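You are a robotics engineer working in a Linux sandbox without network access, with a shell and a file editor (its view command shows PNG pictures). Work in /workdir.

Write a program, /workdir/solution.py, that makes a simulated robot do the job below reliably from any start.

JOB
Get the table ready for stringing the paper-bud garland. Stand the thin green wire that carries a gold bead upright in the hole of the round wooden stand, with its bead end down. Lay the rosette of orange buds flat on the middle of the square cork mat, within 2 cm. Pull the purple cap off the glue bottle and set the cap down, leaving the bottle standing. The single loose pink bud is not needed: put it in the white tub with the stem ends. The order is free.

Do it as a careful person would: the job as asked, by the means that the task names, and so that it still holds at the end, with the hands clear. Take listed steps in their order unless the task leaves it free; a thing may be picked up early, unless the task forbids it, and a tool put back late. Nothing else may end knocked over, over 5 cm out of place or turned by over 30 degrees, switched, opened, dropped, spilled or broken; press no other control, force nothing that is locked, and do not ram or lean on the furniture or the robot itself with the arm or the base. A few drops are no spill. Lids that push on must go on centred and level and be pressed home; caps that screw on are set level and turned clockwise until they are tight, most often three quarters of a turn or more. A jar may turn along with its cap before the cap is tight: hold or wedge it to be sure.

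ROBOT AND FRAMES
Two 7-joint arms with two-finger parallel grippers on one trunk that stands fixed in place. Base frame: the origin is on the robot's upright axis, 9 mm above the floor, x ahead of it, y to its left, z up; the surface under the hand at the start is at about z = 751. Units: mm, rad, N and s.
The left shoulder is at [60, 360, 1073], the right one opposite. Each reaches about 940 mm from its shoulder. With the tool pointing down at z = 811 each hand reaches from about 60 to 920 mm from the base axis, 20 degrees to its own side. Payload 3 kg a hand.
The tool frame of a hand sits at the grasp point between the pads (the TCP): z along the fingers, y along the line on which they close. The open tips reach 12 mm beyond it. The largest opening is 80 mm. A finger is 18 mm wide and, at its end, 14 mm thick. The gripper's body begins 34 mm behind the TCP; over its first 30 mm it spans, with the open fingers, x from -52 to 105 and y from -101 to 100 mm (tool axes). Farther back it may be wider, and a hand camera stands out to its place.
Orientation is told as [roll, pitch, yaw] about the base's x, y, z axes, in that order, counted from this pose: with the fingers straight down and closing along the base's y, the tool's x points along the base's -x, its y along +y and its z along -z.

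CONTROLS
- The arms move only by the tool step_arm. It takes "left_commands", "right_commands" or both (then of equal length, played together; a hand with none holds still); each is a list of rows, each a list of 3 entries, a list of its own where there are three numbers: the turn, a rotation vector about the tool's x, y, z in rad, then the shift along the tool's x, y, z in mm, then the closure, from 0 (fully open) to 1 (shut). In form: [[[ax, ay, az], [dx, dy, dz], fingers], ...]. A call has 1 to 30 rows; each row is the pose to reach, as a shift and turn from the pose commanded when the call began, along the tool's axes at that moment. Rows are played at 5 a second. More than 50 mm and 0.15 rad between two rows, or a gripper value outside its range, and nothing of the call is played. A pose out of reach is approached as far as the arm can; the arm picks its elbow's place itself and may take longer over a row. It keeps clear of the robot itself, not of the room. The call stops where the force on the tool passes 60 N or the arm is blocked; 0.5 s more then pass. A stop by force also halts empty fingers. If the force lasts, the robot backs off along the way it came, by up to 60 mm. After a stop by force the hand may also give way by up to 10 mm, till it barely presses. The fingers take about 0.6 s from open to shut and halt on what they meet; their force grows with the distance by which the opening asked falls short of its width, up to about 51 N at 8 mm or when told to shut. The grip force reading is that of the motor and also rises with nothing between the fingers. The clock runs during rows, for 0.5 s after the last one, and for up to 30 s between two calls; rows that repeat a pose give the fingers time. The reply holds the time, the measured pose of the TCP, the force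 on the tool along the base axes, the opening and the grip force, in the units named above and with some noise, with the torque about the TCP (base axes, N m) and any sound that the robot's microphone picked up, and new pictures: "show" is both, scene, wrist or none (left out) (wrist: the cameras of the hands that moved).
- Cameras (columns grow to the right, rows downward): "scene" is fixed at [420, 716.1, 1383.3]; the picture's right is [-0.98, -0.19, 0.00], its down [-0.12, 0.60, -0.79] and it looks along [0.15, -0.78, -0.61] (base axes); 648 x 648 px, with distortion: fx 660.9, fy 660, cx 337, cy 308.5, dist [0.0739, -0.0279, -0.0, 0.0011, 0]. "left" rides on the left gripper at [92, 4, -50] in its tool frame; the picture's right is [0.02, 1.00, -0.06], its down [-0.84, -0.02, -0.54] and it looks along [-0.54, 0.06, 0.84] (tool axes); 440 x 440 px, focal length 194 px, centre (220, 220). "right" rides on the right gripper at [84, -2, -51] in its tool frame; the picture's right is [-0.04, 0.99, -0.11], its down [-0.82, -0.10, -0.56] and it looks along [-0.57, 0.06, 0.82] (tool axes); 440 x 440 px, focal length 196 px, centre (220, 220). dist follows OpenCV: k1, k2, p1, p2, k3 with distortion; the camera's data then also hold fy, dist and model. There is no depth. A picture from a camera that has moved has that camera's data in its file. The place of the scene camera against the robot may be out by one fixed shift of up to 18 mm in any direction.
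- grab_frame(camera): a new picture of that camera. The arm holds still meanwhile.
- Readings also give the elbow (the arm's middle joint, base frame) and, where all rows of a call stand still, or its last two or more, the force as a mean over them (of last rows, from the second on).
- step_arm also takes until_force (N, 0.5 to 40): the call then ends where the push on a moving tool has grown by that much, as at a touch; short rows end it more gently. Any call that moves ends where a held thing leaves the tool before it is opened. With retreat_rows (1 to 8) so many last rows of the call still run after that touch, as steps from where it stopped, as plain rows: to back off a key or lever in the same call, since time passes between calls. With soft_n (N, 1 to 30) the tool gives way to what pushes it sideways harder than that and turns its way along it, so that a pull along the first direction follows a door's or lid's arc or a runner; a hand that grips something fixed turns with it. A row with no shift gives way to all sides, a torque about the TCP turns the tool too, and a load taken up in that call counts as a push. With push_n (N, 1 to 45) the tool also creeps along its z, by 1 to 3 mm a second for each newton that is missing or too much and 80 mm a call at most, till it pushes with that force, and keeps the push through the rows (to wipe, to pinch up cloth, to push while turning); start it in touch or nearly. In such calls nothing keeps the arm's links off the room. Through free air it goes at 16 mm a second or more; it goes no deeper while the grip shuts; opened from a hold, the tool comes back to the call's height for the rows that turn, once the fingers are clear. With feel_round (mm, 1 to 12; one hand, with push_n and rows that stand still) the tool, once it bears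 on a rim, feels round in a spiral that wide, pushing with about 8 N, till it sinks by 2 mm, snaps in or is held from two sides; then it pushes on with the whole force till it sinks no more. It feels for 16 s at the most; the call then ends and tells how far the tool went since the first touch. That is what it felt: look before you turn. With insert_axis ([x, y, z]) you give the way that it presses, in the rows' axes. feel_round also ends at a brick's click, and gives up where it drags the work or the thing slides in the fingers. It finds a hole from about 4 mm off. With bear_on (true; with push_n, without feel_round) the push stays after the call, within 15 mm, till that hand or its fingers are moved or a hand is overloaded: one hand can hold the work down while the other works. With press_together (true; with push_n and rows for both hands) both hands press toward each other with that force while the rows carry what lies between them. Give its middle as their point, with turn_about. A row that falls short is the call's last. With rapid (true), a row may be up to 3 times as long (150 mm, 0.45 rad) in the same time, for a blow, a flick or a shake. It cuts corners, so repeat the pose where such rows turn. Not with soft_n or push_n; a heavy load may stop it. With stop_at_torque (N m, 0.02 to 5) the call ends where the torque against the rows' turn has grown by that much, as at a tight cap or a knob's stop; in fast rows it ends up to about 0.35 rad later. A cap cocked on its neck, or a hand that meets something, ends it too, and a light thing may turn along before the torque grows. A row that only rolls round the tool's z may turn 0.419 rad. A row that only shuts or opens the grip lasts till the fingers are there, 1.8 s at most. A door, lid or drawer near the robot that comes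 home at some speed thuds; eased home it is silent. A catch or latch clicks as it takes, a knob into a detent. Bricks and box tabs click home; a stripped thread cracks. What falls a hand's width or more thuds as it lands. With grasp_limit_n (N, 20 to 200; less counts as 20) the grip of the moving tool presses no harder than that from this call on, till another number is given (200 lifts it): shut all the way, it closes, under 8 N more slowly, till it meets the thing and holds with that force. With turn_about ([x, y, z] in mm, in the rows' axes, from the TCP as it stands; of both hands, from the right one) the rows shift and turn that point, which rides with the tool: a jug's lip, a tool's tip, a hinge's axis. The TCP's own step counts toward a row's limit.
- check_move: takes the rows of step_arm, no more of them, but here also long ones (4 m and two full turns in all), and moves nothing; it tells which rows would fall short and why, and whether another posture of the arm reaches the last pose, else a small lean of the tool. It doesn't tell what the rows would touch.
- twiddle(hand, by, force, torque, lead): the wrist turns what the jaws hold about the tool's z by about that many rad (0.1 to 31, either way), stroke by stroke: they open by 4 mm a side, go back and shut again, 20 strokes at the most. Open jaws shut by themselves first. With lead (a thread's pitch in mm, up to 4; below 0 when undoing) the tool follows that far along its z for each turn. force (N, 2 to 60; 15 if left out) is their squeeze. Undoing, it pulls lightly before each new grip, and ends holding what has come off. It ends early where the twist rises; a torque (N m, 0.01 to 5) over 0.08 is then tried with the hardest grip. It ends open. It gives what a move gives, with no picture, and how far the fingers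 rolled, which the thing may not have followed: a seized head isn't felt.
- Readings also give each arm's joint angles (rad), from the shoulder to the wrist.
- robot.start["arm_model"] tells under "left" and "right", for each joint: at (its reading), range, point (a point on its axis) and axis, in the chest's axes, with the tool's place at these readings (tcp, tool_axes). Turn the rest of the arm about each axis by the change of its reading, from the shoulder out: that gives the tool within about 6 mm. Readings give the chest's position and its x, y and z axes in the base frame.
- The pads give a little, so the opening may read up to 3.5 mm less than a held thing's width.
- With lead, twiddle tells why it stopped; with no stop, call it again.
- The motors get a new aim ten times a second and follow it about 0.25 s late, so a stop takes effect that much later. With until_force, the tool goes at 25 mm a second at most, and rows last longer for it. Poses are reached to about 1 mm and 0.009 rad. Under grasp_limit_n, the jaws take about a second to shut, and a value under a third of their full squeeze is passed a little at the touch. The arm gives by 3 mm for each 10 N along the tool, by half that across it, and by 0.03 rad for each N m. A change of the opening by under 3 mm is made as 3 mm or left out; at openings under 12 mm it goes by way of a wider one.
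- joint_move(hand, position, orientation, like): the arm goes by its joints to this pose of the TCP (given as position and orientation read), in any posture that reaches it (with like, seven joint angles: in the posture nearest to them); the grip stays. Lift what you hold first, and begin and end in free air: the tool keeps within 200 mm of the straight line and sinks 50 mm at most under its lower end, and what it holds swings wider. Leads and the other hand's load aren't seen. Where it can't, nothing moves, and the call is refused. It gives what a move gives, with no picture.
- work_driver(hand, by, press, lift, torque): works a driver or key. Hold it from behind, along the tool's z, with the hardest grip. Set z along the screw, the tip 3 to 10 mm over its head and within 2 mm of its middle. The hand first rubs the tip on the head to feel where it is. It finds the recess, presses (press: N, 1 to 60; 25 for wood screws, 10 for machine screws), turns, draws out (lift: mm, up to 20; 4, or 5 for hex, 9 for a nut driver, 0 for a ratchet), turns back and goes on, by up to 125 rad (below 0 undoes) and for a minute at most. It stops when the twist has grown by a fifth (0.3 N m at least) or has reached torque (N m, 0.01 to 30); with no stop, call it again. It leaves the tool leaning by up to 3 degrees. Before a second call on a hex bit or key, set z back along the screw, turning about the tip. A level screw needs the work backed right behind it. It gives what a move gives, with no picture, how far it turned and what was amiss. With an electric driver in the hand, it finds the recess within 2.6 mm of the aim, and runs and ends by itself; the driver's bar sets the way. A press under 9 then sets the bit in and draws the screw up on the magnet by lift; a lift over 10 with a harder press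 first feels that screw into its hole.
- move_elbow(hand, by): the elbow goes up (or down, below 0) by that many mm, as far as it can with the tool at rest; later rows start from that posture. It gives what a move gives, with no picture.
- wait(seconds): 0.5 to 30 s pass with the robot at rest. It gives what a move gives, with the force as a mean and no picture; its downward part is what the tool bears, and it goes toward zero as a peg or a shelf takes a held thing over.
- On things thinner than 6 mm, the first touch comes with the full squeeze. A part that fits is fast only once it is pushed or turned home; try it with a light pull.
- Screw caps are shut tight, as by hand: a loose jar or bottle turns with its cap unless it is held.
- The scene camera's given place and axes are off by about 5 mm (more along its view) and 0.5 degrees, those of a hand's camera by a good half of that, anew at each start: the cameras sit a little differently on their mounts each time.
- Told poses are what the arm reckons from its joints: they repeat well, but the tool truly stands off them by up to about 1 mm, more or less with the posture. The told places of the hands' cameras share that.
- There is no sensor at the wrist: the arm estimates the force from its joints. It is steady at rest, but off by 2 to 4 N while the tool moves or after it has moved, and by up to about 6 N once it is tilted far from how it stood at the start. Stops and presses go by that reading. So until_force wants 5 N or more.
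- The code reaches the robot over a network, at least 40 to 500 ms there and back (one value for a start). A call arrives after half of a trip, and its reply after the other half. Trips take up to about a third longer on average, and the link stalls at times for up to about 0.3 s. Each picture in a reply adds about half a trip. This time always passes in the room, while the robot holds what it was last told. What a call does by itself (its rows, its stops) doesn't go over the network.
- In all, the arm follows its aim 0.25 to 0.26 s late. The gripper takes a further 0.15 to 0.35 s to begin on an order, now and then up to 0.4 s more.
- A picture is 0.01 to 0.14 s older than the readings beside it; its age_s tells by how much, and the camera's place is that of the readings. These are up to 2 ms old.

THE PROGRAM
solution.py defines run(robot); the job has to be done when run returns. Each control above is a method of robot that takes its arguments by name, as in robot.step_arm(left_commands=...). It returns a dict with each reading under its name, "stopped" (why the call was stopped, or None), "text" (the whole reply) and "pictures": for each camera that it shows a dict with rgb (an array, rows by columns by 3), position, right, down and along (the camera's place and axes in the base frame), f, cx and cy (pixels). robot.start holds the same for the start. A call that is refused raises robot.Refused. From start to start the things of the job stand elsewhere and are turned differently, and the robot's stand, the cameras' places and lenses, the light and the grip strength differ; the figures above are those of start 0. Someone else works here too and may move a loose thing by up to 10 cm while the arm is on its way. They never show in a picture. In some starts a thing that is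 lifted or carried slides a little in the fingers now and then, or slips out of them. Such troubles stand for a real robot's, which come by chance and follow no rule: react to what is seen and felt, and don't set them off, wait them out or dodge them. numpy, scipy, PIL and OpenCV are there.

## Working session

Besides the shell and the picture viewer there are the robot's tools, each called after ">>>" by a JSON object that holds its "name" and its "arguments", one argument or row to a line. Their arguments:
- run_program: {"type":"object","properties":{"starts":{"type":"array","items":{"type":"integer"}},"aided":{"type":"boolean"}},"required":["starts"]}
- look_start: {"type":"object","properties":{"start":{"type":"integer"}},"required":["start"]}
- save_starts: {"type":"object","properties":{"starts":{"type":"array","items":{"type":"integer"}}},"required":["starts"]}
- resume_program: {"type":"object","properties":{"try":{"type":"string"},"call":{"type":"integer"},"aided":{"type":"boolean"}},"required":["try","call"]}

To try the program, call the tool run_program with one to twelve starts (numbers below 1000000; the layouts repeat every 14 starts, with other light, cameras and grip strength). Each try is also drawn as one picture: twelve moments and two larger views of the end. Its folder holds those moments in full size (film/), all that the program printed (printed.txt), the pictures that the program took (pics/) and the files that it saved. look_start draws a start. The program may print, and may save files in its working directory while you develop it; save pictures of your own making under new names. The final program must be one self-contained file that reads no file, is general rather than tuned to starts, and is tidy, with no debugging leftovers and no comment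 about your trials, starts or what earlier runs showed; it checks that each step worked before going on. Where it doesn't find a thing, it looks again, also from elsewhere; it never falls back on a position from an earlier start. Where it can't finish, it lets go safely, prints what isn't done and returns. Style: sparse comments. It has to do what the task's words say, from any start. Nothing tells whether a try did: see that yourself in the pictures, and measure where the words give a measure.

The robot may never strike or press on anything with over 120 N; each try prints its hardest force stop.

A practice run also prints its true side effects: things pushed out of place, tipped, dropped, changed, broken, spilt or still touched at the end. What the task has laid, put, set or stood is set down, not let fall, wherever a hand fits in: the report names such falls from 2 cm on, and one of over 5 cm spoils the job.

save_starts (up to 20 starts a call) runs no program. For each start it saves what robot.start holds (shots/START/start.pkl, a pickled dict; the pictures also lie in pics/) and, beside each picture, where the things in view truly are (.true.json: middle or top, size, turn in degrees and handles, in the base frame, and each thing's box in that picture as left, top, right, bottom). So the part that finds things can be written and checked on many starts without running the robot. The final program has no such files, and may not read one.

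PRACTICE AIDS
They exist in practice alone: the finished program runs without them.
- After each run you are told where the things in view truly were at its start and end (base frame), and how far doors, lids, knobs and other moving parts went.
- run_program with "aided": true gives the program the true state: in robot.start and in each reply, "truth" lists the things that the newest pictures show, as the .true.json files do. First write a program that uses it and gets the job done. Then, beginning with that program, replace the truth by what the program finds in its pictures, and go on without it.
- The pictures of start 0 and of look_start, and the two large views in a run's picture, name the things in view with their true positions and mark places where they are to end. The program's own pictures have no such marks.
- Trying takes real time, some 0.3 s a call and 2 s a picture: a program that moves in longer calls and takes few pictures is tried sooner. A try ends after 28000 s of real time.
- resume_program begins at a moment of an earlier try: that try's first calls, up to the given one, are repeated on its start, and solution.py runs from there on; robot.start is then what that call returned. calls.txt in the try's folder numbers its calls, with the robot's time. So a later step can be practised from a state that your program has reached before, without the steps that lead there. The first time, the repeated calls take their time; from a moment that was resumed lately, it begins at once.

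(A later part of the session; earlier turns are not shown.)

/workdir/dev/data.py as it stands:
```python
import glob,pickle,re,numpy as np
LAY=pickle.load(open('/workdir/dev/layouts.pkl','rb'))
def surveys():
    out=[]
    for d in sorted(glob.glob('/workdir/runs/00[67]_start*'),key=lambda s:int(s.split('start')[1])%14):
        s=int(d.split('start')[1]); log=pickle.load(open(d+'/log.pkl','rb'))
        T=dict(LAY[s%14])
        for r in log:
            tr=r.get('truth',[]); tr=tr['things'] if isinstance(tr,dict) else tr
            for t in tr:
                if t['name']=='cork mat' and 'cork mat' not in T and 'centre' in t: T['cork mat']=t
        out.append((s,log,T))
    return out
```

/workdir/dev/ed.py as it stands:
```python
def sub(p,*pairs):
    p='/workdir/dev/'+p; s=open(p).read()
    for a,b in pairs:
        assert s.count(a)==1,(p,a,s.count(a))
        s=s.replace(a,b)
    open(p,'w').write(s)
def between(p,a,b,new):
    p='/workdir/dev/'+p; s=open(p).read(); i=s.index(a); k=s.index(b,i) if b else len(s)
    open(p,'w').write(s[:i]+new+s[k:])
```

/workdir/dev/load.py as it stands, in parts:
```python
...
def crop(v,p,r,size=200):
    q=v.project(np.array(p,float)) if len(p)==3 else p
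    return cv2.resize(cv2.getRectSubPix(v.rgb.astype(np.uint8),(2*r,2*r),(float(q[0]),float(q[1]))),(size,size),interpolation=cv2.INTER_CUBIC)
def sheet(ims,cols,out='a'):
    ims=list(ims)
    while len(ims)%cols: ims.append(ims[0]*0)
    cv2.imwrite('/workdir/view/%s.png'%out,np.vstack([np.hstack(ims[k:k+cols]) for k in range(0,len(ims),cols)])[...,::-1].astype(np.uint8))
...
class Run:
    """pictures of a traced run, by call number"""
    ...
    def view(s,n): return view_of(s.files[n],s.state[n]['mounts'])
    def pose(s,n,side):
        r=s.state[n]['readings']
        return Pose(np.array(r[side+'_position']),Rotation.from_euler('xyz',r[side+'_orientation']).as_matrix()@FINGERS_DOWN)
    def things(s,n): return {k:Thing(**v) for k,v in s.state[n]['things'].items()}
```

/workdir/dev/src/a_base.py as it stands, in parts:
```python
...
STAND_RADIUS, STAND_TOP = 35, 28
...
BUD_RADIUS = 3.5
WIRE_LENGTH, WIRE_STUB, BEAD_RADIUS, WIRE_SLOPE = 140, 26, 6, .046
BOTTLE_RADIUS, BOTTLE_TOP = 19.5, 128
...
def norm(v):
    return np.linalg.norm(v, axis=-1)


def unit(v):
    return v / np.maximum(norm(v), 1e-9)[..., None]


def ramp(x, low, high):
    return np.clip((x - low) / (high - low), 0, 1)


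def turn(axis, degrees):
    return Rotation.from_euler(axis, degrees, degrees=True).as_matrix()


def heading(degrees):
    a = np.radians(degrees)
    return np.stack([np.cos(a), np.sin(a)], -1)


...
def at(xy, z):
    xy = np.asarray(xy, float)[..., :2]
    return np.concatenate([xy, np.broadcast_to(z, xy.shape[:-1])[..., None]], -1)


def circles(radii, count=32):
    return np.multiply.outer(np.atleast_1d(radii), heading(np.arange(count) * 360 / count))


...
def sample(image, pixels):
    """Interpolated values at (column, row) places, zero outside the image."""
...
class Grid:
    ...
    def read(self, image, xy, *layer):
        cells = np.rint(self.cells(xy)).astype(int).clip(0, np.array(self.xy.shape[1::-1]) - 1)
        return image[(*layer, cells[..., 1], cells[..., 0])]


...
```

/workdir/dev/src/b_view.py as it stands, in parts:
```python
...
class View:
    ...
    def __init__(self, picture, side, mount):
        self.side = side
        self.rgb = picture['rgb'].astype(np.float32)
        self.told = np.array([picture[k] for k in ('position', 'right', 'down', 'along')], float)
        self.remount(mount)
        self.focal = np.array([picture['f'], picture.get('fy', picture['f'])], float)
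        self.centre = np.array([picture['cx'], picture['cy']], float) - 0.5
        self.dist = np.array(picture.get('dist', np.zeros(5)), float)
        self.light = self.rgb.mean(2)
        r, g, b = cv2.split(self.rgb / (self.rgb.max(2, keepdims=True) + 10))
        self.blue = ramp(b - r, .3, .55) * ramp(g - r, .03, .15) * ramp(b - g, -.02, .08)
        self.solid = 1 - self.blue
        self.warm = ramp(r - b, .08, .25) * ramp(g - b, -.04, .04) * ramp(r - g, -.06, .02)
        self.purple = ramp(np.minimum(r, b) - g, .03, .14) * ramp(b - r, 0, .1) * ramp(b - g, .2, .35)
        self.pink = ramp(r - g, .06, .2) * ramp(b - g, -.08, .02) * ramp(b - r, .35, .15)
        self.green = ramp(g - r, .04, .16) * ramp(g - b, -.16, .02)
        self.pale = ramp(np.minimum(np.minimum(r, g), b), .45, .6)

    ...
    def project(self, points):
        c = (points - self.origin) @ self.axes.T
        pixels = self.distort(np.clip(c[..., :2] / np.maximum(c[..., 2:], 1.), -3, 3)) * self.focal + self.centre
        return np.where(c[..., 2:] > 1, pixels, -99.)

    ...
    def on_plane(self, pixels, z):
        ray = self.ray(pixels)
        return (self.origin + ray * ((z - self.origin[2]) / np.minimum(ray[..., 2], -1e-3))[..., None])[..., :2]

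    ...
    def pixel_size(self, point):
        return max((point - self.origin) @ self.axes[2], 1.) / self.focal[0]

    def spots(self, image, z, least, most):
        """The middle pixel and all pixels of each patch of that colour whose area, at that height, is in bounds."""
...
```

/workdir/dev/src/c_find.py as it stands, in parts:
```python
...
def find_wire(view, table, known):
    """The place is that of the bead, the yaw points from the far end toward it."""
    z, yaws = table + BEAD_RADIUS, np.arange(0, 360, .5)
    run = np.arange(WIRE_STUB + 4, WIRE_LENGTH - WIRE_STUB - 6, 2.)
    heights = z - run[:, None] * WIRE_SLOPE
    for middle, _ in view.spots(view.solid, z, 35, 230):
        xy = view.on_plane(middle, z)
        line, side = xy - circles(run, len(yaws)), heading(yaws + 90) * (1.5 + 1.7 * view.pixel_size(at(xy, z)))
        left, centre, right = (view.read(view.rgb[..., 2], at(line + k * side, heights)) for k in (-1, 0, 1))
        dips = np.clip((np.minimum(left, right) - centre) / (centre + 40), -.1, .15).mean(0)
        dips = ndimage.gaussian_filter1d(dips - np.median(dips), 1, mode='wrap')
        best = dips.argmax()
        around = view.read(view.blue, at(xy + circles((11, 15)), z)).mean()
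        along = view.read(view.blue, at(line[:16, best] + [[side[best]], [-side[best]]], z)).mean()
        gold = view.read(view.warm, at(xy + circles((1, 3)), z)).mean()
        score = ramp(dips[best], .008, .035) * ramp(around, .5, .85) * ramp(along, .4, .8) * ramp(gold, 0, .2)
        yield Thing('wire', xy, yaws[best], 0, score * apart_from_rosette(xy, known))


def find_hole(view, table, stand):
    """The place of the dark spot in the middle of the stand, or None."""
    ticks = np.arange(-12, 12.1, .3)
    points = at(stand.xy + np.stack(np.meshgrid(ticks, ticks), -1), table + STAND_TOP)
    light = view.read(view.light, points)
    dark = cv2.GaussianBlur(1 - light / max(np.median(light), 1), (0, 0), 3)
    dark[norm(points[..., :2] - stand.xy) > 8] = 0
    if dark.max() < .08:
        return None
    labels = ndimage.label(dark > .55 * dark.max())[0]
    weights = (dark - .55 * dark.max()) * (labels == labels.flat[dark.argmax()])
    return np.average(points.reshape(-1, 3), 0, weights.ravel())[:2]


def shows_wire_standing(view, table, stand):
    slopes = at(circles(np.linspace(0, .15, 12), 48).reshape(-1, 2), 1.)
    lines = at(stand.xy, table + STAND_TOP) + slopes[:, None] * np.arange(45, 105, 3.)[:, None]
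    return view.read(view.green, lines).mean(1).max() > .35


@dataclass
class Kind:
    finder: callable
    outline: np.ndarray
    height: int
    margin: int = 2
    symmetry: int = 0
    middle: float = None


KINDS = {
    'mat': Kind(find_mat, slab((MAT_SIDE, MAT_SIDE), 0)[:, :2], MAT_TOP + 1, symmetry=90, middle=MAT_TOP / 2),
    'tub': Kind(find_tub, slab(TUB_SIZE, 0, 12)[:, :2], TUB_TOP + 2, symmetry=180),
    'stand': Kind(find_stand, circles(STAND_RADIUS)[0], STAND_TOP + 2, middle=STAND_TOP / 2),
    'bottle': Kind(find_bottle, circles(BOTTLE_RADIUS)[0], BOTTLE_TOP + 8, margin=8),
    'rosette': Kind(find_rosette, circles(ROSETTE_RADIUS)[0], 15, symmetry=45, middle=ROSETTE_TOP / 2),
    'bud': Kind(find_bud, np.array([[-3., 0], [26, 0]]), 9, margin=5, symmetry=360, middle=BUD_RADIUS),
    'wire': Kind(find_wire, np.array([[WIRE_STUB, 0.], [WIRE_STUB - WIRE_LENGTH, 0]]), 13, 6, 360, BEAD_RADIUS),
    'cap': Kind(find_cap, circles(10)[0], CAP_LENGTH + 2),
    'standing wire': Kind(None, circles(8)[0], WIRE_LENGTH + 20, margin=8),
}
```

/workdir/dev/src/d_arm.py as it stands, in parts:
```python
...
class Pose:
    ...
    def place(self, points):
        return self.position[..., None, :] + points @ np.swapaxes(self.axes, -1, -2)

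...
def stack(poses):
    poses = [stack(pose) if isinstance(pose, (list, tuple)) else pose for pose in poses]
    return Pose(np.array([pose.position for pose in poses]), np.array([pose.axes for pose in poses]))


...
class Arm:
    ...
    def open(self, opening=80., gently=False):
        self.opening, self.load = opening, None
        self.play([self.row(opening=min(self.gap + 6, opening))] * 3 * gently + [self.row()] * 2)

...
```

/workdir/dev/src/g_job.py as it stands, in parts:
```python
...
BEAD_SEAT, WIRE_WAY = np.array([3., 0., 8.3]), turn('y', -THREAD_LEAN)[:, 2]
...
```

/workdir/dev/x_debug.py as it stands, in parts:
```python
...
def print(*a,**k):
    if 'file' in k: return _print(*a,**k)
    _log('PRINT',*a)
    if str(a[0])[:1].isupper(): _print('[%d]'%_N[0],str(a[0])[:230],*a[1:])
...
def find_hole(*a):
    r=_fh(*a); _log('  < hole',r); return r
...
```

>>> {"name": "resume_program", "arguments": {
  "try": "030_start1",
  "call": 131,
  "aided": true
}}

```text
start 1: the program ran to its end; ended at 335 s after 31 calls; force stops 0; side effects: garland wire is still touched; picture: runs/031_start1/film.png
truly, at the start (base frame, mm): garland wire middle [426.0, 105.0, 768.0], turned -102.0 degrees; wire stand middle [857.0, 15.0, 778.0], turned -86.0 degrees; bud rosette middle [391.0, -43.0, 768.0], turned 36.0 degrees; cork mat top [612.0, 15.0, 770.0], turned -79.0 degrees; glue bottle middle [749.0, -305.0, 826.0], turned 161.0 degrees; dyed paper bud middle [428.0, 307.0, 767.0], turned -49.0 degrees; white tub middle [639.0, 212.0, 780.0], turned -80.0 degrees; awl middle [588.0, -311.0, 772.0], turned -89.0 degrees; cork mat middle [612.0, 15.0, 767.0], turned -76.0 degrees; glue cap middle [749.0, -305.0, 880.0], turned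 161.0 degrees; white card disc middle [716.0, 148.0, 764.0], turned -89.0 degrees; white card disc middle [720.0, 138.0, 765.0], turned -89.0 degrees; white card disc middle [715.0, 103.0, 765.0], turned -48.0 degrees; printed card disc middle [757.0, 173.0, 764.0], turned -64.0 degrees; short-stemmed paper bud middle [742.0, 307.0, 772.0], turned -107.0 degrees; white card disc middle [773.0, 125.0, 765.0], turned -72.0 degrees
truly, at the end (base frame, mm): garland wire middle [859.0, 15.0, 869.0], turned 77.0 degrees; wire stand middle [856.0, 16.0, 778.0], turned -86.0 degrees; bud rosette middle [613.0, 16.0, 774.0], turned -17.0 degrees; cork mat top [613.0, 15.0, 770.0], turned -79.0 degrees; glue bottle middle [641.0, -160.0, 826.0], turned 161.0 degrees; dyed paper bud middle [640.0, 203.0, 768.0], turned -80.0 degrees; white tub middle [640.0, 212.0, 780.0], turned -80.0 degrees; white card disc middle [773.0, 125.0, 765.0], turned -72.0 degrees; printed card disc middle [780.0, 139.0, 764.0], turned -74.0 degrees; printed card disc middle [800.0, 162.0, 765.0], turned -52.0 degrees; white card disc middle [715.0, 103.0, 765.0], turned -48.0 degrees; bud rosette middle [849.0, -142.0, 772.0], turned -55.0 degrees; white card disc middle [720.0, 138.0, 765.0], turned -89.0 degrees; white card disc middle [817.0, 194.0, 765.0], turned -133.0 degrees; bud rosette middle [790.0, -143.0, 772.0], turned -89.0 degrees; printed card disc middle [757.0, 173.0, 764.0], turned -64.0 degrees
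truly, parts that move: desk fan vanes turns from 0 (shut) to 180 (open) degrees: 0 at the start, 0 to 0 on the way, 0 at the end; desk fan speed dial turns from 0 (shut) to 120 (open) degrees: 0 at the start, 0 to 0 on the way, 0 at the end
shut [466.9  96.7 779.2] gap 10.8 wire ([426.0, 106.0, 768.0], -102.0, 93) inhand [42.7  0.  -7.7] stand [857.0, 15.0, 778.0]
up [466.3  96.2 827.2] gap 10.8 wire ([426.0, 105.0, 816.0], -102.0, 93) inhand [42.1 -0.3 -7.4] stand [857.0, 15.0, 778.0]
there [823.8  67.5 868. ] gap 10.8 wire ([834.0, 60.0, 910.0], 77.0, 4) inhand [43.6 -0.7 -4.4] stand [857.0, 15.0, 778.0]
hole [857.7  15.5]
peck [844.3  42.7 820.1] gap 10.8 wire ([854.0, 35.0, 862.0], 77.0, 4) inhand [43.5 -0.4 -4.3] stand [857.0, 15.0, 778.0]
peck [844.5  42.8 820.2] gap 10.8 wire ([854.0, 35.0, 862.0], 77.0, 4) inhand [43.4 -0.2 -4.3] stand [857.0, 15.0, 778.0]
peck [844.5  42.8 820.3] gap 10.8 wire ([854.0, 35.0, 862.0], 77.0, 4) inhand [43.3 -0.2 -4.3] stand [857.0, 15.0, 778.0]
peck [845.   43.1 820. ] gap 10.8 wire ([855.0, 35.0, 862.0], 77.0, 4) inhand [43.8 -0.3 -3.9] stand [858.0, 16.0, 778.0]
over [849.2  18.8 824.8] gap 10.8 wire ([859.0, 11.0, 867.0], 77.0, 4) inhand [43.8 -0.2 -4.5] stand [858.0, 16.0, 778.0]
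felt [848.8  20.1 819.9] gap 10.8 wire ([859.0, 12.0, 862.0], 77.0, 4) inhand [43.9 -0.5 -3.8] stand [858.0, 17.0, 778.0]
None ['t: 288.6', "left joints allow a turn about the tool's z of: [6.283, -1.92]", 'the left tool went since the first touch: [-0.9, 1.2, 0.0]']
over [852.8  19.1 825.1] gap 10.8 wire ([863.0, 11.0, 867.0], 78.0, 4) inhand [43.7  0.1 -3.7] stand [858.0, 17.0, 778.0]
felt [852.2  17.8 820. ] gap 10.8 wire ([863.0, 10.0, 862.0], 78.0, 4) inhand [43.9 -0.5 -3.5] stand [858.0, 16.0, 778.0]
None ['t: 310.2', "left joints allow a turn about the tool's z of: [6.283, -1.745]", 'the left tool went since the first touch: [-0.8, -1.3, 0.0]']
over [849.   23.1 825.3] gap 10.8 wire ([859.0, 15.0, 867.0], 77.0, 5) inhand [43.4  0.2 -4.2] stand [857.0, 16.0, 778.0]
felt [849.   23.7 819.9] gap 10.8 wire ([859.0, 15.0, 862.0], 77.0, 5) inhand [44.   0.1 -3.7] stand [857.0, 16.0, 778.0]
None ['t: 331.9', "left joints allow a turn about the tool's z of: [6.283, -1.92]", 'the left tool went since the first touch: [-0.8, -0.1, 0.0]']
```

```bash
cd /workdir && cat > dev/pecks.py <<'E'
import re,sys,glob,numpy as np
np.set_printoptions(precision=1,suppress=True)
for tag in sys.argv[1:]:
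  for d in sorted(glob.glob('/workdir/runs/'+tag)):
    on=False; stand=wire=None; out=[]
    for l in open(d+'/trace.txt'):
        if m:=re.search(r'truth stand (\[.*?\])',l): stand=np.array(eval(m[1]))
        if m:=re.search(r'truth wire (\[.*?\]) \S+ (\d+)',l): wire=np.array(eval(m[1])); tilt=int(m[2])
        if '< hole' in l: on=True
        if '>>' in l: on=False
        if on and (m:=re.search(r"until_force': \d+\} \[(.*?)\]",l)):
            p=np.array(m[1].split(),float); out.append('%s t%d z%.0f'%((wire-stand)[:2].astype(int),tilt,p[2]-stand[2]-14-26))
    print(d[-12:],' | '.join(out))
E
python dev/pecks.py '027*' '028*' '030*'
```

```text
/027_start10 
s/027_start4 
s/028_start0 
/028_start13 [2 2] t1 z2 | [3 1] t0 z2 | [2 3] t1 z2 | [2 3] t1 z3 | [-1  2] t1 z2 | [2 0] t1 z-13
s/028_start2 [1 0] t1 z4 | [2 0] t0 z5 | [1 3] t0 z5 | [-2  2] t0 z4 | [-3  0] t0 z5 | [-1 -2] t1 z4 | [ 0 -1] t1 z-14
s/028_start9 [2 0] t0 z-14
s/030_start0 [-5 -1] t1 z5 | [-3  0] t2 z4 | [-3  1] t3 z3 | [-7  2] t4 z3 | [-7  0] t5 z3 | [-4  1] t6 z3 | [-3  2] t8 z2 | [2 4] t10 z2 | [2 8] t11 z2 | [ 1 11] t13 z1 | [ 0 12] t15 z1 | [-2 11] t18 z0 | [ 0 11] t21 z-0 | [ 4 13] t27 z-13
s/030_start1 [ 4 -2] t4 z-13
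/030_start18 [ 2 -1] t1 z-12
s/030_start3 [12 -8] t21 z-14
s/030_start5 [1 1] t1 z2 | [2 2] t0 z2 | [0 4] t0 z2 | [-2  4] t1 z2 | [-4  3] t1 z2 | [-3  1] t1 z2 | [-1  1] t1 z2 | [2 4] t1 z2 | [0 6] t1 z2 | [-2  9] t1 z2 | [-4  9] t1 z2 | [-7  7] t1 z2 | [-9  6] t1 z2 | [-8  4] t1 z2 | [-6  3] t1 z2 | [-4  3] t2 z2 | [-2  4] t1 z2
s/030_start6 [ 0 -1] t0 z-13
s/030_start7 [ 3 -2] t3 z4 | [ 4 -2] t3 z4 | [4 0] t3 z4 | [ 1 -1] t4 z4 | [ 0 -3] t4 z4 | [ 2 -4] t4 z-13
s/030_start8 [1 0] t1 z-13
```

```bash
cd /workdir
cat > dev/holes.py <<'E'
import sys,re; sys.path.insert(0,'/workdir/dev')
from load import *
def hole_calls(*tags):
    for tag in tags:
        for d in sorted(glob.glob('/workdir/runs/'+tag)):
            if not os.path.exists(d+'/state.pkl'): continue
            R=Run(os.path.basename(d))
            for l in open(d+'/trace.txt'):
                if '< hole' in l: yield R,int(re.match(r'\[ *(\d+)',l)[1])
E
cat > /tmp/a.py <<'E'
import sys; sys.path.insert(0,'/workdir/dev')
from holes import *
ims=[]
for R,n in hole_calls('028*','030*'):
    v=R.view(n); P=R.pose(n,v.side); q=v.project(P.place(BEAD_SEAT[None]))[0]
    ims.append(crop(v,q+[4,-10],32,256)); print(R.dir[-10:],n,R.state[n]['truth']['stand'][0],R.things(n)['stand'].xy,find_hole(v,R.state[n]['table'],R.things(n)['stand']))
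for t,n in (('030_start3',112),('030_start6',132),('030_start5',114),('030_start1',129)):
    R=Run(t); n=max(k for k in R.files if k<=n); v=R.view(n); ims.append(crop(v,at(R.things(n)['wire'].xy,R.state[n]['table']+6),32,256))
sheet(ims,5)
E
python /tmp/a.py
```

```text
28_start13 150 [516.0, -205.0, 782.0] [ 515.84 -203.27] [ 517.39 -203.81]
028_start2 168 [888.0, -48.0, 780.0] [886.8  -48.95] [888.47 -48.5 ]
028_start9 151 [604.0, -267.0, 774.0] [ 605.31 -265.55] [ 605.35 -266.96]
030_start0 197 [891.0, -72.0, 765.0] [891.2  -73.13] [884.34 -73.91]
030_start1 139 [857.0, 15.0, 778.0] [856.81  16.39] [857.63  15.22]
30_start18 151 [860.0, -16.0, 780.0] [860.04 -15.46] [861.17 -16.64]
030_start3 122 [825.0, -27.0, 779.0] [824.43 -24.88] [825.46 -26.26]
030_start5 124 [585.0, -78.0, 782.0] [586.25 -76.17] [585.02 -76.83]
030_start6 140 [686.0, -168.0, 769.0] [ 686.51 -166.45] [ 686.68 -167.88]
030_start7 191 [793.0, -48.0, 780.0] [792.76 -47.  ] [793.81 -47.57]
030_start8 128 [892.0, 59.0, 780.0] [892.58  58.89] [892.73  57.77]
```

View /workdir/view/a.png

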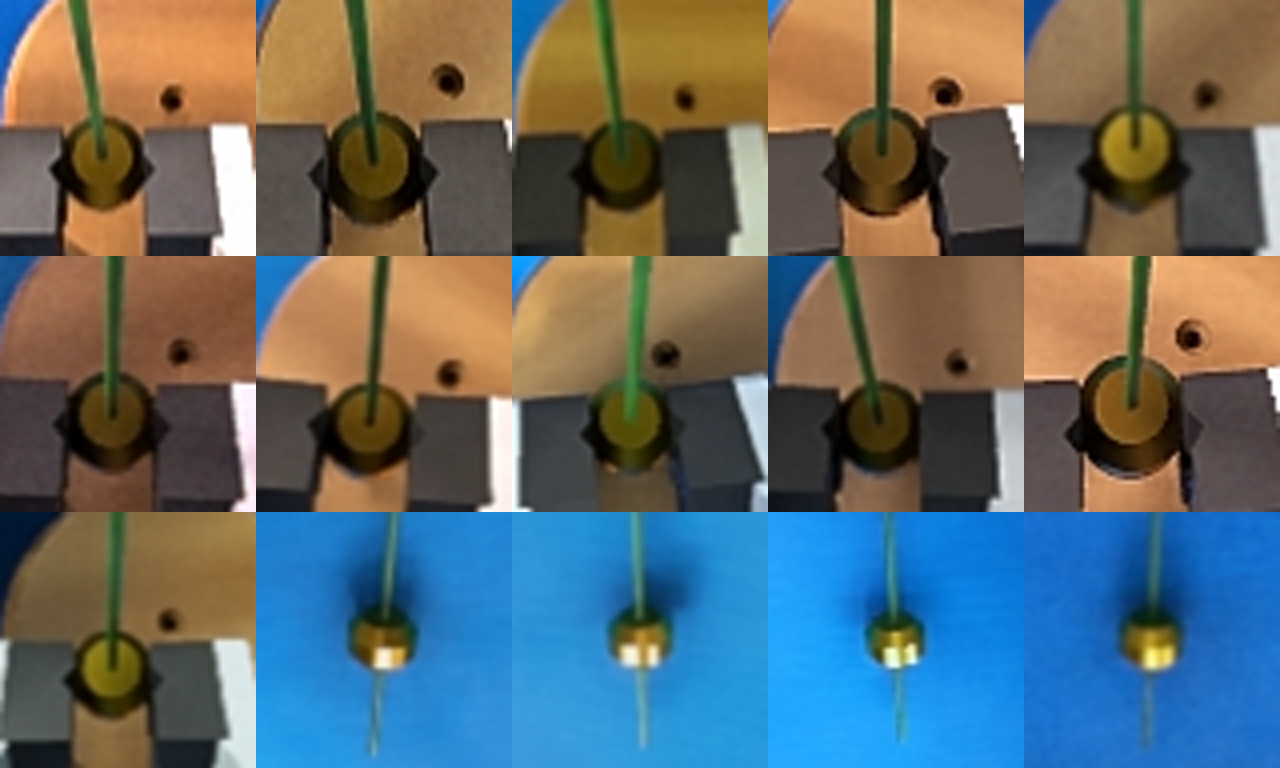

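```bash
cd /workdir && cat > /tmp/e.py <<'E'
import sys; sys.path.insert(0,'/workdir/dev')
from ed import *
between('src/c_find.py','def find_hole','def shows_wire_standing','''def find_hole(view, table, stand):
    """The place of the dark spot with wood all round it in the middle of the stand, or None."""
    ticks = np.arange(-8, 8.1, .25)
    places = stand.xy + np.stack(np.meshgrid(ticks, ticks), -1).reshape(-1, 2)
    red = view.read(view.rgb[..., 0], at(places[:, None, None] + circles((.5, 1.2, 4.5), 12), table + STAND_TOP))
    dark = 1 - red[:, :2].mean((1, 2)) / (np.percentile(red[:, 2], 20, axis=1) + 1)
    if dark.max() < .2:
        return None
    return np.average(places, 0, (dark - .7 * dark.max()).clip(0) * (norm(places - places[dark.argmax()]) < 3))


def find_held_wire(view, bead, way):
    """The tip of the wire in the fingers and the way toward it, or None; bead and way say what is expected.

    The long end runs up the picture, and its width tells how close to the camera it passes.
    """
    red, green, blue = cv2.split(view.rgb)
    root = bead - BEAD_LENGTH / 2 * way
    column, row = view.project(root)

    def pixels(start, slope, rise):
        return np.stack(np.broadcast_arrays(start + slope * rise, row - rise), -1)

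    starts, slopes = column + np.arange(-10, 10, .5), np.arange(-.7, .7, .007)
    cover = sample(view.green, pixels(starts[:, None, None], slopes[:, None], np.arange(20, row - 4, 4))).mean(-1)
    i, k = np.unravel_index(cover.argmax(), cover.shape)
    if cover[i, k] < .7:
        return None
    start, slope, rises = starts[i], slopes[k], np.arange(row / 3, row - 4)
    contrast = cv2.Sobel(green - (red + blue) / 2, cv2.CV_32F, 1, 0)
    for _ in range(2):
        starts, slopes = start + np.arange(-3, 3, .1), slope + np.arange(-.16, .16, .0005)
        ridge = sample(green - np.maximum(red, blue), pixels(starts[:, None], slope, np.arange(15, 45))).mean(1)
        start = starts[ndimage.gaussian_filter1d(ridge, 10, mode='nearest').argmax()]
        sides = [(start + 1.4 * side, slopes[sample(-side * contrast, pixels(start + 1.4 * side, slopes[:, None], rises))
                                             .mean(1).argmax()]) for side in (-1, 1)]
        slope = (sides[0][1] + sides[1][1]) / 2

    left, right, middle = (view.ray(pixels(*line, .75 * row)) for line in (*sides, (start, slope)))
    width = norm(unit(np.cross(left, way)) - unit(np.cross(right, way)))
    upper = view.origin + middle * WIRE_WIDTH / max(width, .01) / norm(np.cross(middle, way))
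    rises = np.arange(26, -22, -.25)
    along = sample((green - red) / (green + red + 10), pixels(start, slope, rises))
    ray = view.ray(pixels(start, slope, rises[np.cumsum(along - .35 * along[:30].mean()).argmax()]))
    root = view.origin + ray * ((root - view.origin) @ way) / (ray @ way)
    way = unit(root - upper)
    return root + (WIRE_STUB + BEAD_LENGTH / 2) * way, way


''')
sub('src/a_base.py',("WIRE_LENGTH, WIRE_STUB, BEAD_RADIUS, WIRE_SLOPE = 140, 26, 6, .046","WIRE_LENGTH, WIRE_WIDTH, WIRE_STUB, WIRE_SLOPE = 140, 1.5, 26, .046\nBEAD_RADIUS, BEAD_LENGTH = 6, 9"))
E
python /tmp/e.py; cat > dev/ev_held.py <<'E'
import sys,time; sys.path.insert(0,'/workdir/dev')
from holes import *
for R,n0 in hole_calls(*sys.argv[1:]):
  for n in [k for k in R.files if k<=n0][-2:]:
    v=R.view(n); P=R.pose(n,v.side); bead=P.place(BEAD_SEAT[None])[0]; way=P.axes@WIRE_WAY; T=R.state[n]['truth']
    t=time.time(); f=find_held_wire(v,bead,way); t=time.time()-t
    if f is None: print(R.dir[-10:],n,None); continue
    tip,w=f; A=np.array([unit(at(P.axes[:,2],0.)),P.axes[:,1]]); mid=tip-70*w
    h=find_hole(v,R.state[n]['table'],R.things(n)['stand']) if n==n0 else None
    print(R.dir[-10:],n,'tilt',np.degrees(A@-w).round(1),'true',T['wire'][2],'tip-nominal',(A@(tip-bead-26*way)).round(1),'mid err',(A@(mid-T['wire'][0])).round(1),'hole err',h is not None and (A[:,:2]@(h-T['stand'][0][:2])).round(1),'%.2f'%t)
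E
python dev/ev_held.py '028*' '030*'
cat > /tmp/a.py <<'E'
import sys; sys.path.insert(0,'/workdir/dev')
from load import *
for d in sorted(glob.glob('/workdir/runs/028*')+glob.glob('/workdir/runs/030*')):
    R=Run(os.path.basename(d)); 
    for n in R.files:
        st=R.state[n]; T=st['truth'].get('wire')
        if not T or T[2]!=93 or 'wire' not in st['things']: continue
        side='left' if 'left' in R.files[n][-12:] else 'right'; P=R.pose(n,side); b=np.array(T[0][:2])+43*heading(T[1]+90)
        if norm(P.position[:2]-b)>8 or P.position[2]-st['table']>160: continue
        v=R.view(n); z=st['table']+6; r,g,bl=cv2.split(v.rgb/(v.rgb.max(2,keepdims=True)+10)); out=[]
        for im in (v.solid,v.solid*ramp(r-bl,-.35,-.1),ramp(r-bl,-.3,0)):
            c=[(v.on_plane(m,z)-b,len(p)*v.pixel_size(at(b,z))**2) for m,p in v.spots(im,z,20,900)]; e,a=min(c,key=lambda c:norm(c[0])); out+=[(e@turn('z',T[1]+90)[:2,:2]).round(1),round(a)]
        print(d[-10:],n,round(P.position[2]-st['table']),*out)
E
python /tmp/a.py
```

```text
28_start13 148 tilt [ 8.2 -1.4] true 0 tip-nominal [-14.8   1.8] mid err [-5.6  0.1] hole err False 0.03
28_start13 150 tilt [-0.1 -0. ] true 0 tip-nominal [ 2.5 -1.6] mid err [ 2.3 -0.8] hole err [ 0.7 -1.7] 0.02
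028_start2 166 tilt [ 7.2 -0.8] true 0 tip-nominal [-12.5   1.6] mid err [-4.2 -0. ] hole err False 0.02
028_start2 168 tilt [ 0.8 -0.2] true 0 tip-nominal [0.9 0.7] mid err [1.1 0. ] hole err [-0.1  0.7] 0.03
028_start9 149 tilt [ 7.  -0.6] true 0 tip-nominal [-14.4   1.6] mid err [-6.   0.3] hole err False 0.01
028_start9 151 tilt [0.7 0.2] true 0 tip-nominal [-0.3 -0.3] mid err [0.4 0.1] hole err [-0.  -1.4] 0.01
030_start0 195 tilt [10.  1.] true 1 tip-nominal [-14.2  -1.5] mid err [-3.7  0.2] hole err False 0.01
030_start0 197 tilt [1.6 0.1] true 1 tip-nominal [0.9 0.4] mid err [2.5 0.7] hole err [1.2 1.3] 0.01
030_start1 137 tilt [13.5 -0.8] true 4 tip-nominal [-16.6   1.1] mid err [-3.6 -0. ] hole err False 0.01
030_start1 139 tilt [ 3.7 -0.3] true 4 tip-nominal [ 3.5 -0.2] mid err [4.1 0.2] hole err [ 0.3 -0.6] 0.01
30_start18 149 tilt [8.1 0.1] true 0 tip-nominal [-14.1   0.1] mid err [-5.  -0.1] hole err False 0.01
30_start18 151 tilt [0.1 0.1] true 1 tip-nominal [ 2.3 -0.3] mid err [ 2.4 -0.1] hole err [ 1.2 -0.5] 0.01
030_start3 120 tilt [9.3 0.8] true 1 tip-nominal [-15.2   0.1] mid err [-5.4  0.8] hole err False 0.01
030_start3 122 tilt [1.1 1.1] true 1 tip-nominal [ 1.  -0.4] mid err [1.6 0.2] hole err [ 0.2 -0.9] 0.01
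030_start5 122 tilt [8.7 1. ] true 1 tip-nominal [-15.1  -2. ] mid err [-5.3 -0.1] hole err False 0.01
030_start5 124 tilt [ 2.5 -0.3] true 1 tip-nominal [-2.1  0.8] mid err [1.7 1. ] hole err [-0.9  0.9] 0.01
030_start6 138 tilt [ 6.9 -1.8] true 0 tip-nominal [-14.2   3.7] mid err [-5.5  1.5] hole err False 0.02
030_start6 140 tilt [-0.2  0. ] true 0 tip-nominal [ 1.  -0.4] mid err [ 0.5 -0.7] hole err [-0.1 -0.6] 0.01
030_start7 189 tilt [10.9  1.3] true 3 tip-nominal [-13.9  -2.1] mid err [-4.  -0.6] hole err False 0.01
030_start7 191 tilt [3.4 0.2] true 3 tip-nominal [ 0.4 -0.7] mid err [ 1.6 -0. ] hole err [ 0.1 -0.8] 0.01
030_start8 126 tilt [ 9.2 -0.2] true 0 tip-nominal [-16.3  -0.5] mid err [-5.3  0.1] hole err False 0.01
030_start8 128 tilt [-0.2 -0.6] true 1 tip-nominal [3.5 0.2] mid err [3.8 0.3] hole err [1.4 0.3] 0.01
28_start13 138 150 [-0.7 -0.1] 88 [-0.6 -0. ] 76 [-0.7 -0. ] 76
28_start13 140 62 [-1.1 -0.2] 108 [-0.7 -0.2] 92 [-0.7 -0.2] 88
028_start2 156 150 [-0.6 -0.2] 90 [-0.5 -0.1] 78 [-0.5 -0.1] 77
028_start2 158 62 [-3.4  0. ] 147 [-0.8 -0. ] 101 [-0.4 -0. ] 95
028_start9 139 150 [-0.7  0.1] 86 [-0.5  0.1] 73 [-0.6  0. ] 68
028_start9 141 62 [-2.6 -0.1] 122 [-0.4 -0.2] 90 [-0.2 -0.2] 87
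030_start0 182 150 [-1.3 -0.6] 90 [-1.5 -0.6] 84 [-1.5 -0.7] 79
030_start0 184 62 [-59.5  -0.2] 360 [-2.4 -0.6] 113 [-2.1 -0.6] 106
030_start1 127 150 [-0.9 -0.3] 94 [-1.2 -0.3] 80 [-1.3 -0.4] 78
030_start1 129 62 [-1.  -0.4] 111 [-0.1 -0.4] 90 [-0.  -0.4] 87
30_start18 139 150 [-0.5  0. ] 88 [-0.5 -0.1] 78 [-0.4 -0.1] 77
30_start18 141 62 [-3.7  0.1] 131 [-1.   0.2] 92 [-0.3  0.2] 82
030_start3 110 150 [-0.8  1. ] 93 [-0.7  0.9] 81 [-0.8  0.9] 75
030_start3 112 61 [-4.5  0.7] 134 [-0.5  0.6] 91 [-0.4  0.6] 88
030_start5 112 150 [-1.5 -0.1] 78 [-1.5  0.2] 67 [-1.6  0.3] 64
030_start5 114 63 [-2.  -0.2] 108 [-0.8 -0. ] 84 [-0.8 -0. ] 83
030_start5 195 150 [-1.3  0.8] 81 [-1.1  0.8] 70 [-1.1  0.8] 64
030_start5 197 62 [-1.4  0.7] 106 [-0.6  0.9] 84 [-0.5  0.9] 81
030_start5 220 150 [-0.8  0.7] 85 [-0.6  0.8] 73 [-0.6  0.9] 70
030_start5 222 61 [-1.4  0.7] 108 [-0.2  0.9] 86 [-0.1  0.9] 82
030_start5 245 150 [-1.7  0.1] 81 [-1.6  0.5] 71 [-1.5  0.5] 64
030_start5 247 62 [-2.5  0.6] 104 [-1.6  0.7] 84 [-1.5  0.7] 79
030_start6 128 151 [-0.7  0. ] 93 [-0.7  0.1] 76 [-0.6  0.1] 74
030_start6 130 61 [-3.7  0.2] 152 [-0.8  0.2] 96 [-0.7  0.2] 89
030_start7 176 150 [-0.9 -0.5] 94 [-0.7 -0.3] 80 [-0.6 -0.3] 75
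030_start7 178 61 [-59.9  -0.3] 373 [-1.7 -0.4] 112 [-1.4 -0.4] 108
030_start8 116 150 [-1.  -0.3] 84 [-1.  -0.4] 72 [-1.1 -0.5] 69
030_start8 118 62 [-1.8 -0.1] 105 [-1.  -0.2] 82 [-1.  -0.1] 78
```

```bash
cd /workdir && cat > /tmp/e.py <<'E'
import sys; sys.path.insert(0,'/workdir/dev')
from ed import *
between('src/c_find.py','    rises = np.arange(26, -22','    way = unit(root - upper)','''    rays = view.ray(pixels(start, slope, np.arange(-16, 16, .25)))
    roots = view.origin + rays * (((root - view.origin) @ way) / (rays @ way))[:, None]
    across = np.linalg.svd(way[None])[2][1:]
    face, rim = view.read(np.log(red + 20), roots[:, None, None] + circles((3.1, 5)) @ across).mean(2).T
    root = roots[np.argmax(face - rim)]
''')
sub('src/b_view.py',("        self.pale =","        self.gold = ramp(r - b, -.3, 0)\n        self.pale ="))
sub('src/c_find.py',("view.spots(view.solid, z, 35, 230)","view.spots(view.gold, z, 20, 200)"),
("        gold = view.read(view.warm","        shine = view.read(view.warm"),("ramp(gold, 0, .2)","ramp(shine, 0, .2)"))
E
python /tmp/e.py; python dev/ev_held.py '028*' '030*'; cat dev/ev1.py | head -40; python dev/ev1.py wire | tail -22
```

```text
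28_start13 148 tilt [ 1.7 -0.2] true 0 tip-nominal [-0.6 -0.7] mid err [ 0.5 -1. ] hole err False 0.02
28_start13 150 tilt [ 1.3 -0.3] true 0 tip-nominal [-0.6 -1.1] mid err [ 1.  -0.6] hole err [ 0.7 -1.7] 0.01
028_start2 166 tilt [ 2.  -0.3] true 0 tip-nominal [-1.4  0.6] mid err [ 0.4 -0.5] hole err False 0.02
028_start2 168 tilt [ 1.9 -0.3] true 0 tip-nominal [-1.4  0.9] mid err [0.2 0.1] hole err [-0.1  0.7] 0.01
028_start9 149 tilt [1.  0.2] true 0 tip-nominal [-0.8 -0.1] mid err [ 0.2 -0.5] hole err False 0.01
028_start9 151 tilt [0.9 0.2] true 0 tip-nominal [-0.8 -0.3] mid err [0.2 0.2] hole err [-0.  -1.4] 0.01
030_start0 195 tilt [3.2 0.2] true 1 tip-nominal [-0.5  0.2] mid err [1.6 0.9] hole err False 0.01
030_start0 197 tilt [2.7 0.2] true 1 tip-nominal [-1.2  0.1] mid err [1.7 0.6] hole err [1.2 1.3] 0.01
030_start1 137 tilt [ 6.9 -0.5] true 4 tip-nominal [-2.4  0.4] mid err [ 2.5 -0.3] hole err False 0.01
030_start1 139 tilt [ 6.3 -0.5] true 4 tip-nominal [-1.9  0.1] mid err [1.9 0.4] hole err [ 0.3 -0.6] 0.02
30_start18 149 tilt [1.5 0.1] true 0 tip-nominal [-0.9  0. ] mid err [ 0.2 -0.1] hole err False 0.01
30_start18 151 tilt [1.8 0.1] true 1 tip-nominal [-1.2 -0.3] mid err [ 1.  -0.1] hole err [ 1.2 -0.5] 0.01
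030_start3 120 tilt [3.8 1. ] true 1 tip-nominal [-3.5 -0.4] mid err [-0.5  0.6] hole err False 0.01
030_start3 122 tilt [3.2 1. ] true 1 tip-nominal [-3.4 -0.3] mid err [-0.2  0.2] hole err [ 0.2 -0.9] 0.01
030_start5 122 tilt [ 2.6 -0.3] true 1 tip-nominal [-2.   0.6] mid err [0.5 1.1] hole err False 0.01
030_start5 124 tilt [ 2.5 -0.3] true 1 tip-nominal [-1.9  0.8] mid err [1.7 1. ] hole err [-0.9  0.9] 0.01
030_start6 138 tilt [ 1.1 -0.2] true 0 tip-nominal [-2.1  0.5] mid err [-0.5  0.2] hole err False 0.01
030_start6 140 tilt [ 1.2 -0.3] true 0 tip-nominal [-2.   0.4] mid err [-0.7 -0.4] hole err [-0.1 -0.6] 0.01
030_start7 189 tilt [4.7 0.4] true 3 tip-nominal [-1.4 -0.3] mid err [0.8 0.1] hole err False 0.01
030_start7 191 tilt [4.5 0.4] true 3 tip-nominal [-1.8 -1. ] mid err [ 0.8 -0.1] hole err [ 0.1 -0.8] 0.01
030_start8 126 tilt [ 2.1 -0.5] true 0 tip-nominal [-0.8  0.1] mid err [1.6 0.4] hole err False 0.01
030_start8 128 tilt [ 1.6 -0.5] true 1 tip-nominal [-0.4  0. ] mid err [2.1 0.3] hole err [1.4 0.3] 0.01
from load import *
import time
def goal(T,n):
    t=T[n]; c=np.array(t['centre'][:2])
    if n=='garland wire': return c+43*heading(t['yaw']+90)
    if n=='dyed paper bud': return c-11*heading(t['yaw'])
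    return c
F={'cork mat':'mat','white tub':'tub','wire stand':'stand','glue bottle':'bottle','bud rosette':'rosette','dyed paper bud':'bud','garland wire':'wire'}
names=[n for n in F if len(sys.argv)<2 or any(a in n for a in sys.argv[1:])]
S=surveys(); V={s:[View(p,c,np.zeros(6)) for r in log for c,p in r['pictures'].items() if c!='scene'] for s,log,T in S}
for n in names:
    print(n); t0=time.time()
    for s,log,T in S:
        z=T['white tub']['foot_top_z'][0]; g=goal(T,n); row=''; bad=[]
        known={F[m]:Thing(F[m],goal(T,m),T[m]['yaw']) for m in F if m!=n}
        for k,v in enumerate(V[s]):
            L=list(KINDS[F[n]].finder(v,z,known)); good=[x for x in L if norm(x.xy-g)<22]
            b=max(good,key=lambda x:x.score,default=None)
            row+=' --' if b is None else ' %2d'%min(99,b.score*100)
            bad+=[(round(float(x.score),2),k,x.xy.round().astype(int).tolist()) for x in L if norm(x.xy-g)>=22 and x.score>.35]
        print('%3d'%s,row,sorted(bad)[::-1][:3])
    print('time/view %.3f'%((time.time()-t0)/sum(map(len,V.values()))))
  9  99 -- 99 -- 99 -- 99 -- []
 24  -- 98 -- -- 98 99 95 -- [(0.41, 7, [641, 566])]
 11  95 97 82 -- 97 99 -- 96 [(0.39, 7, [764, 725])]
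 12  98 97 -- 91 99 99 95 -- [(0.44, 7, [610, 630]), (0.35, 1, [606, 636])]
 13  99 -- 99 75 -- -- 99 -- []
time/view 0.063
garland wire
  0  99 99 99 99  0  0 99 99 [(0.92, 3, [817, 618])]
  1  99 99 99 99 -- -- -- 99 []
  2  99 99 99 99  0 -- --  0 []
  3  -- 99 99 99 -- -- -- 99 []
 18  -- 99 99 99  0  0 -- 99 []
  5   0 99 99 99 -- -- -- 99 []
  6  -- 83 99 99 -- -- -- 99 []
  7  -- 44 99 99 -- -- -- -- [(0.74, 7, [625, 536])]
  8   0 26 99 99 -- -- -- 44 []
  9  51 99 99 99  3 12 99 99 []
 24  99 99 99 99 75  0 11 99 []
 11  -- 99 99 99 -- -- -- 99 [(0.36, 5, [541, 335])]
 12   0 99 99 99  5 32 -- 99 []
 13  -- -- 99 99 -- -- -- -- []
time/view 0.051
```

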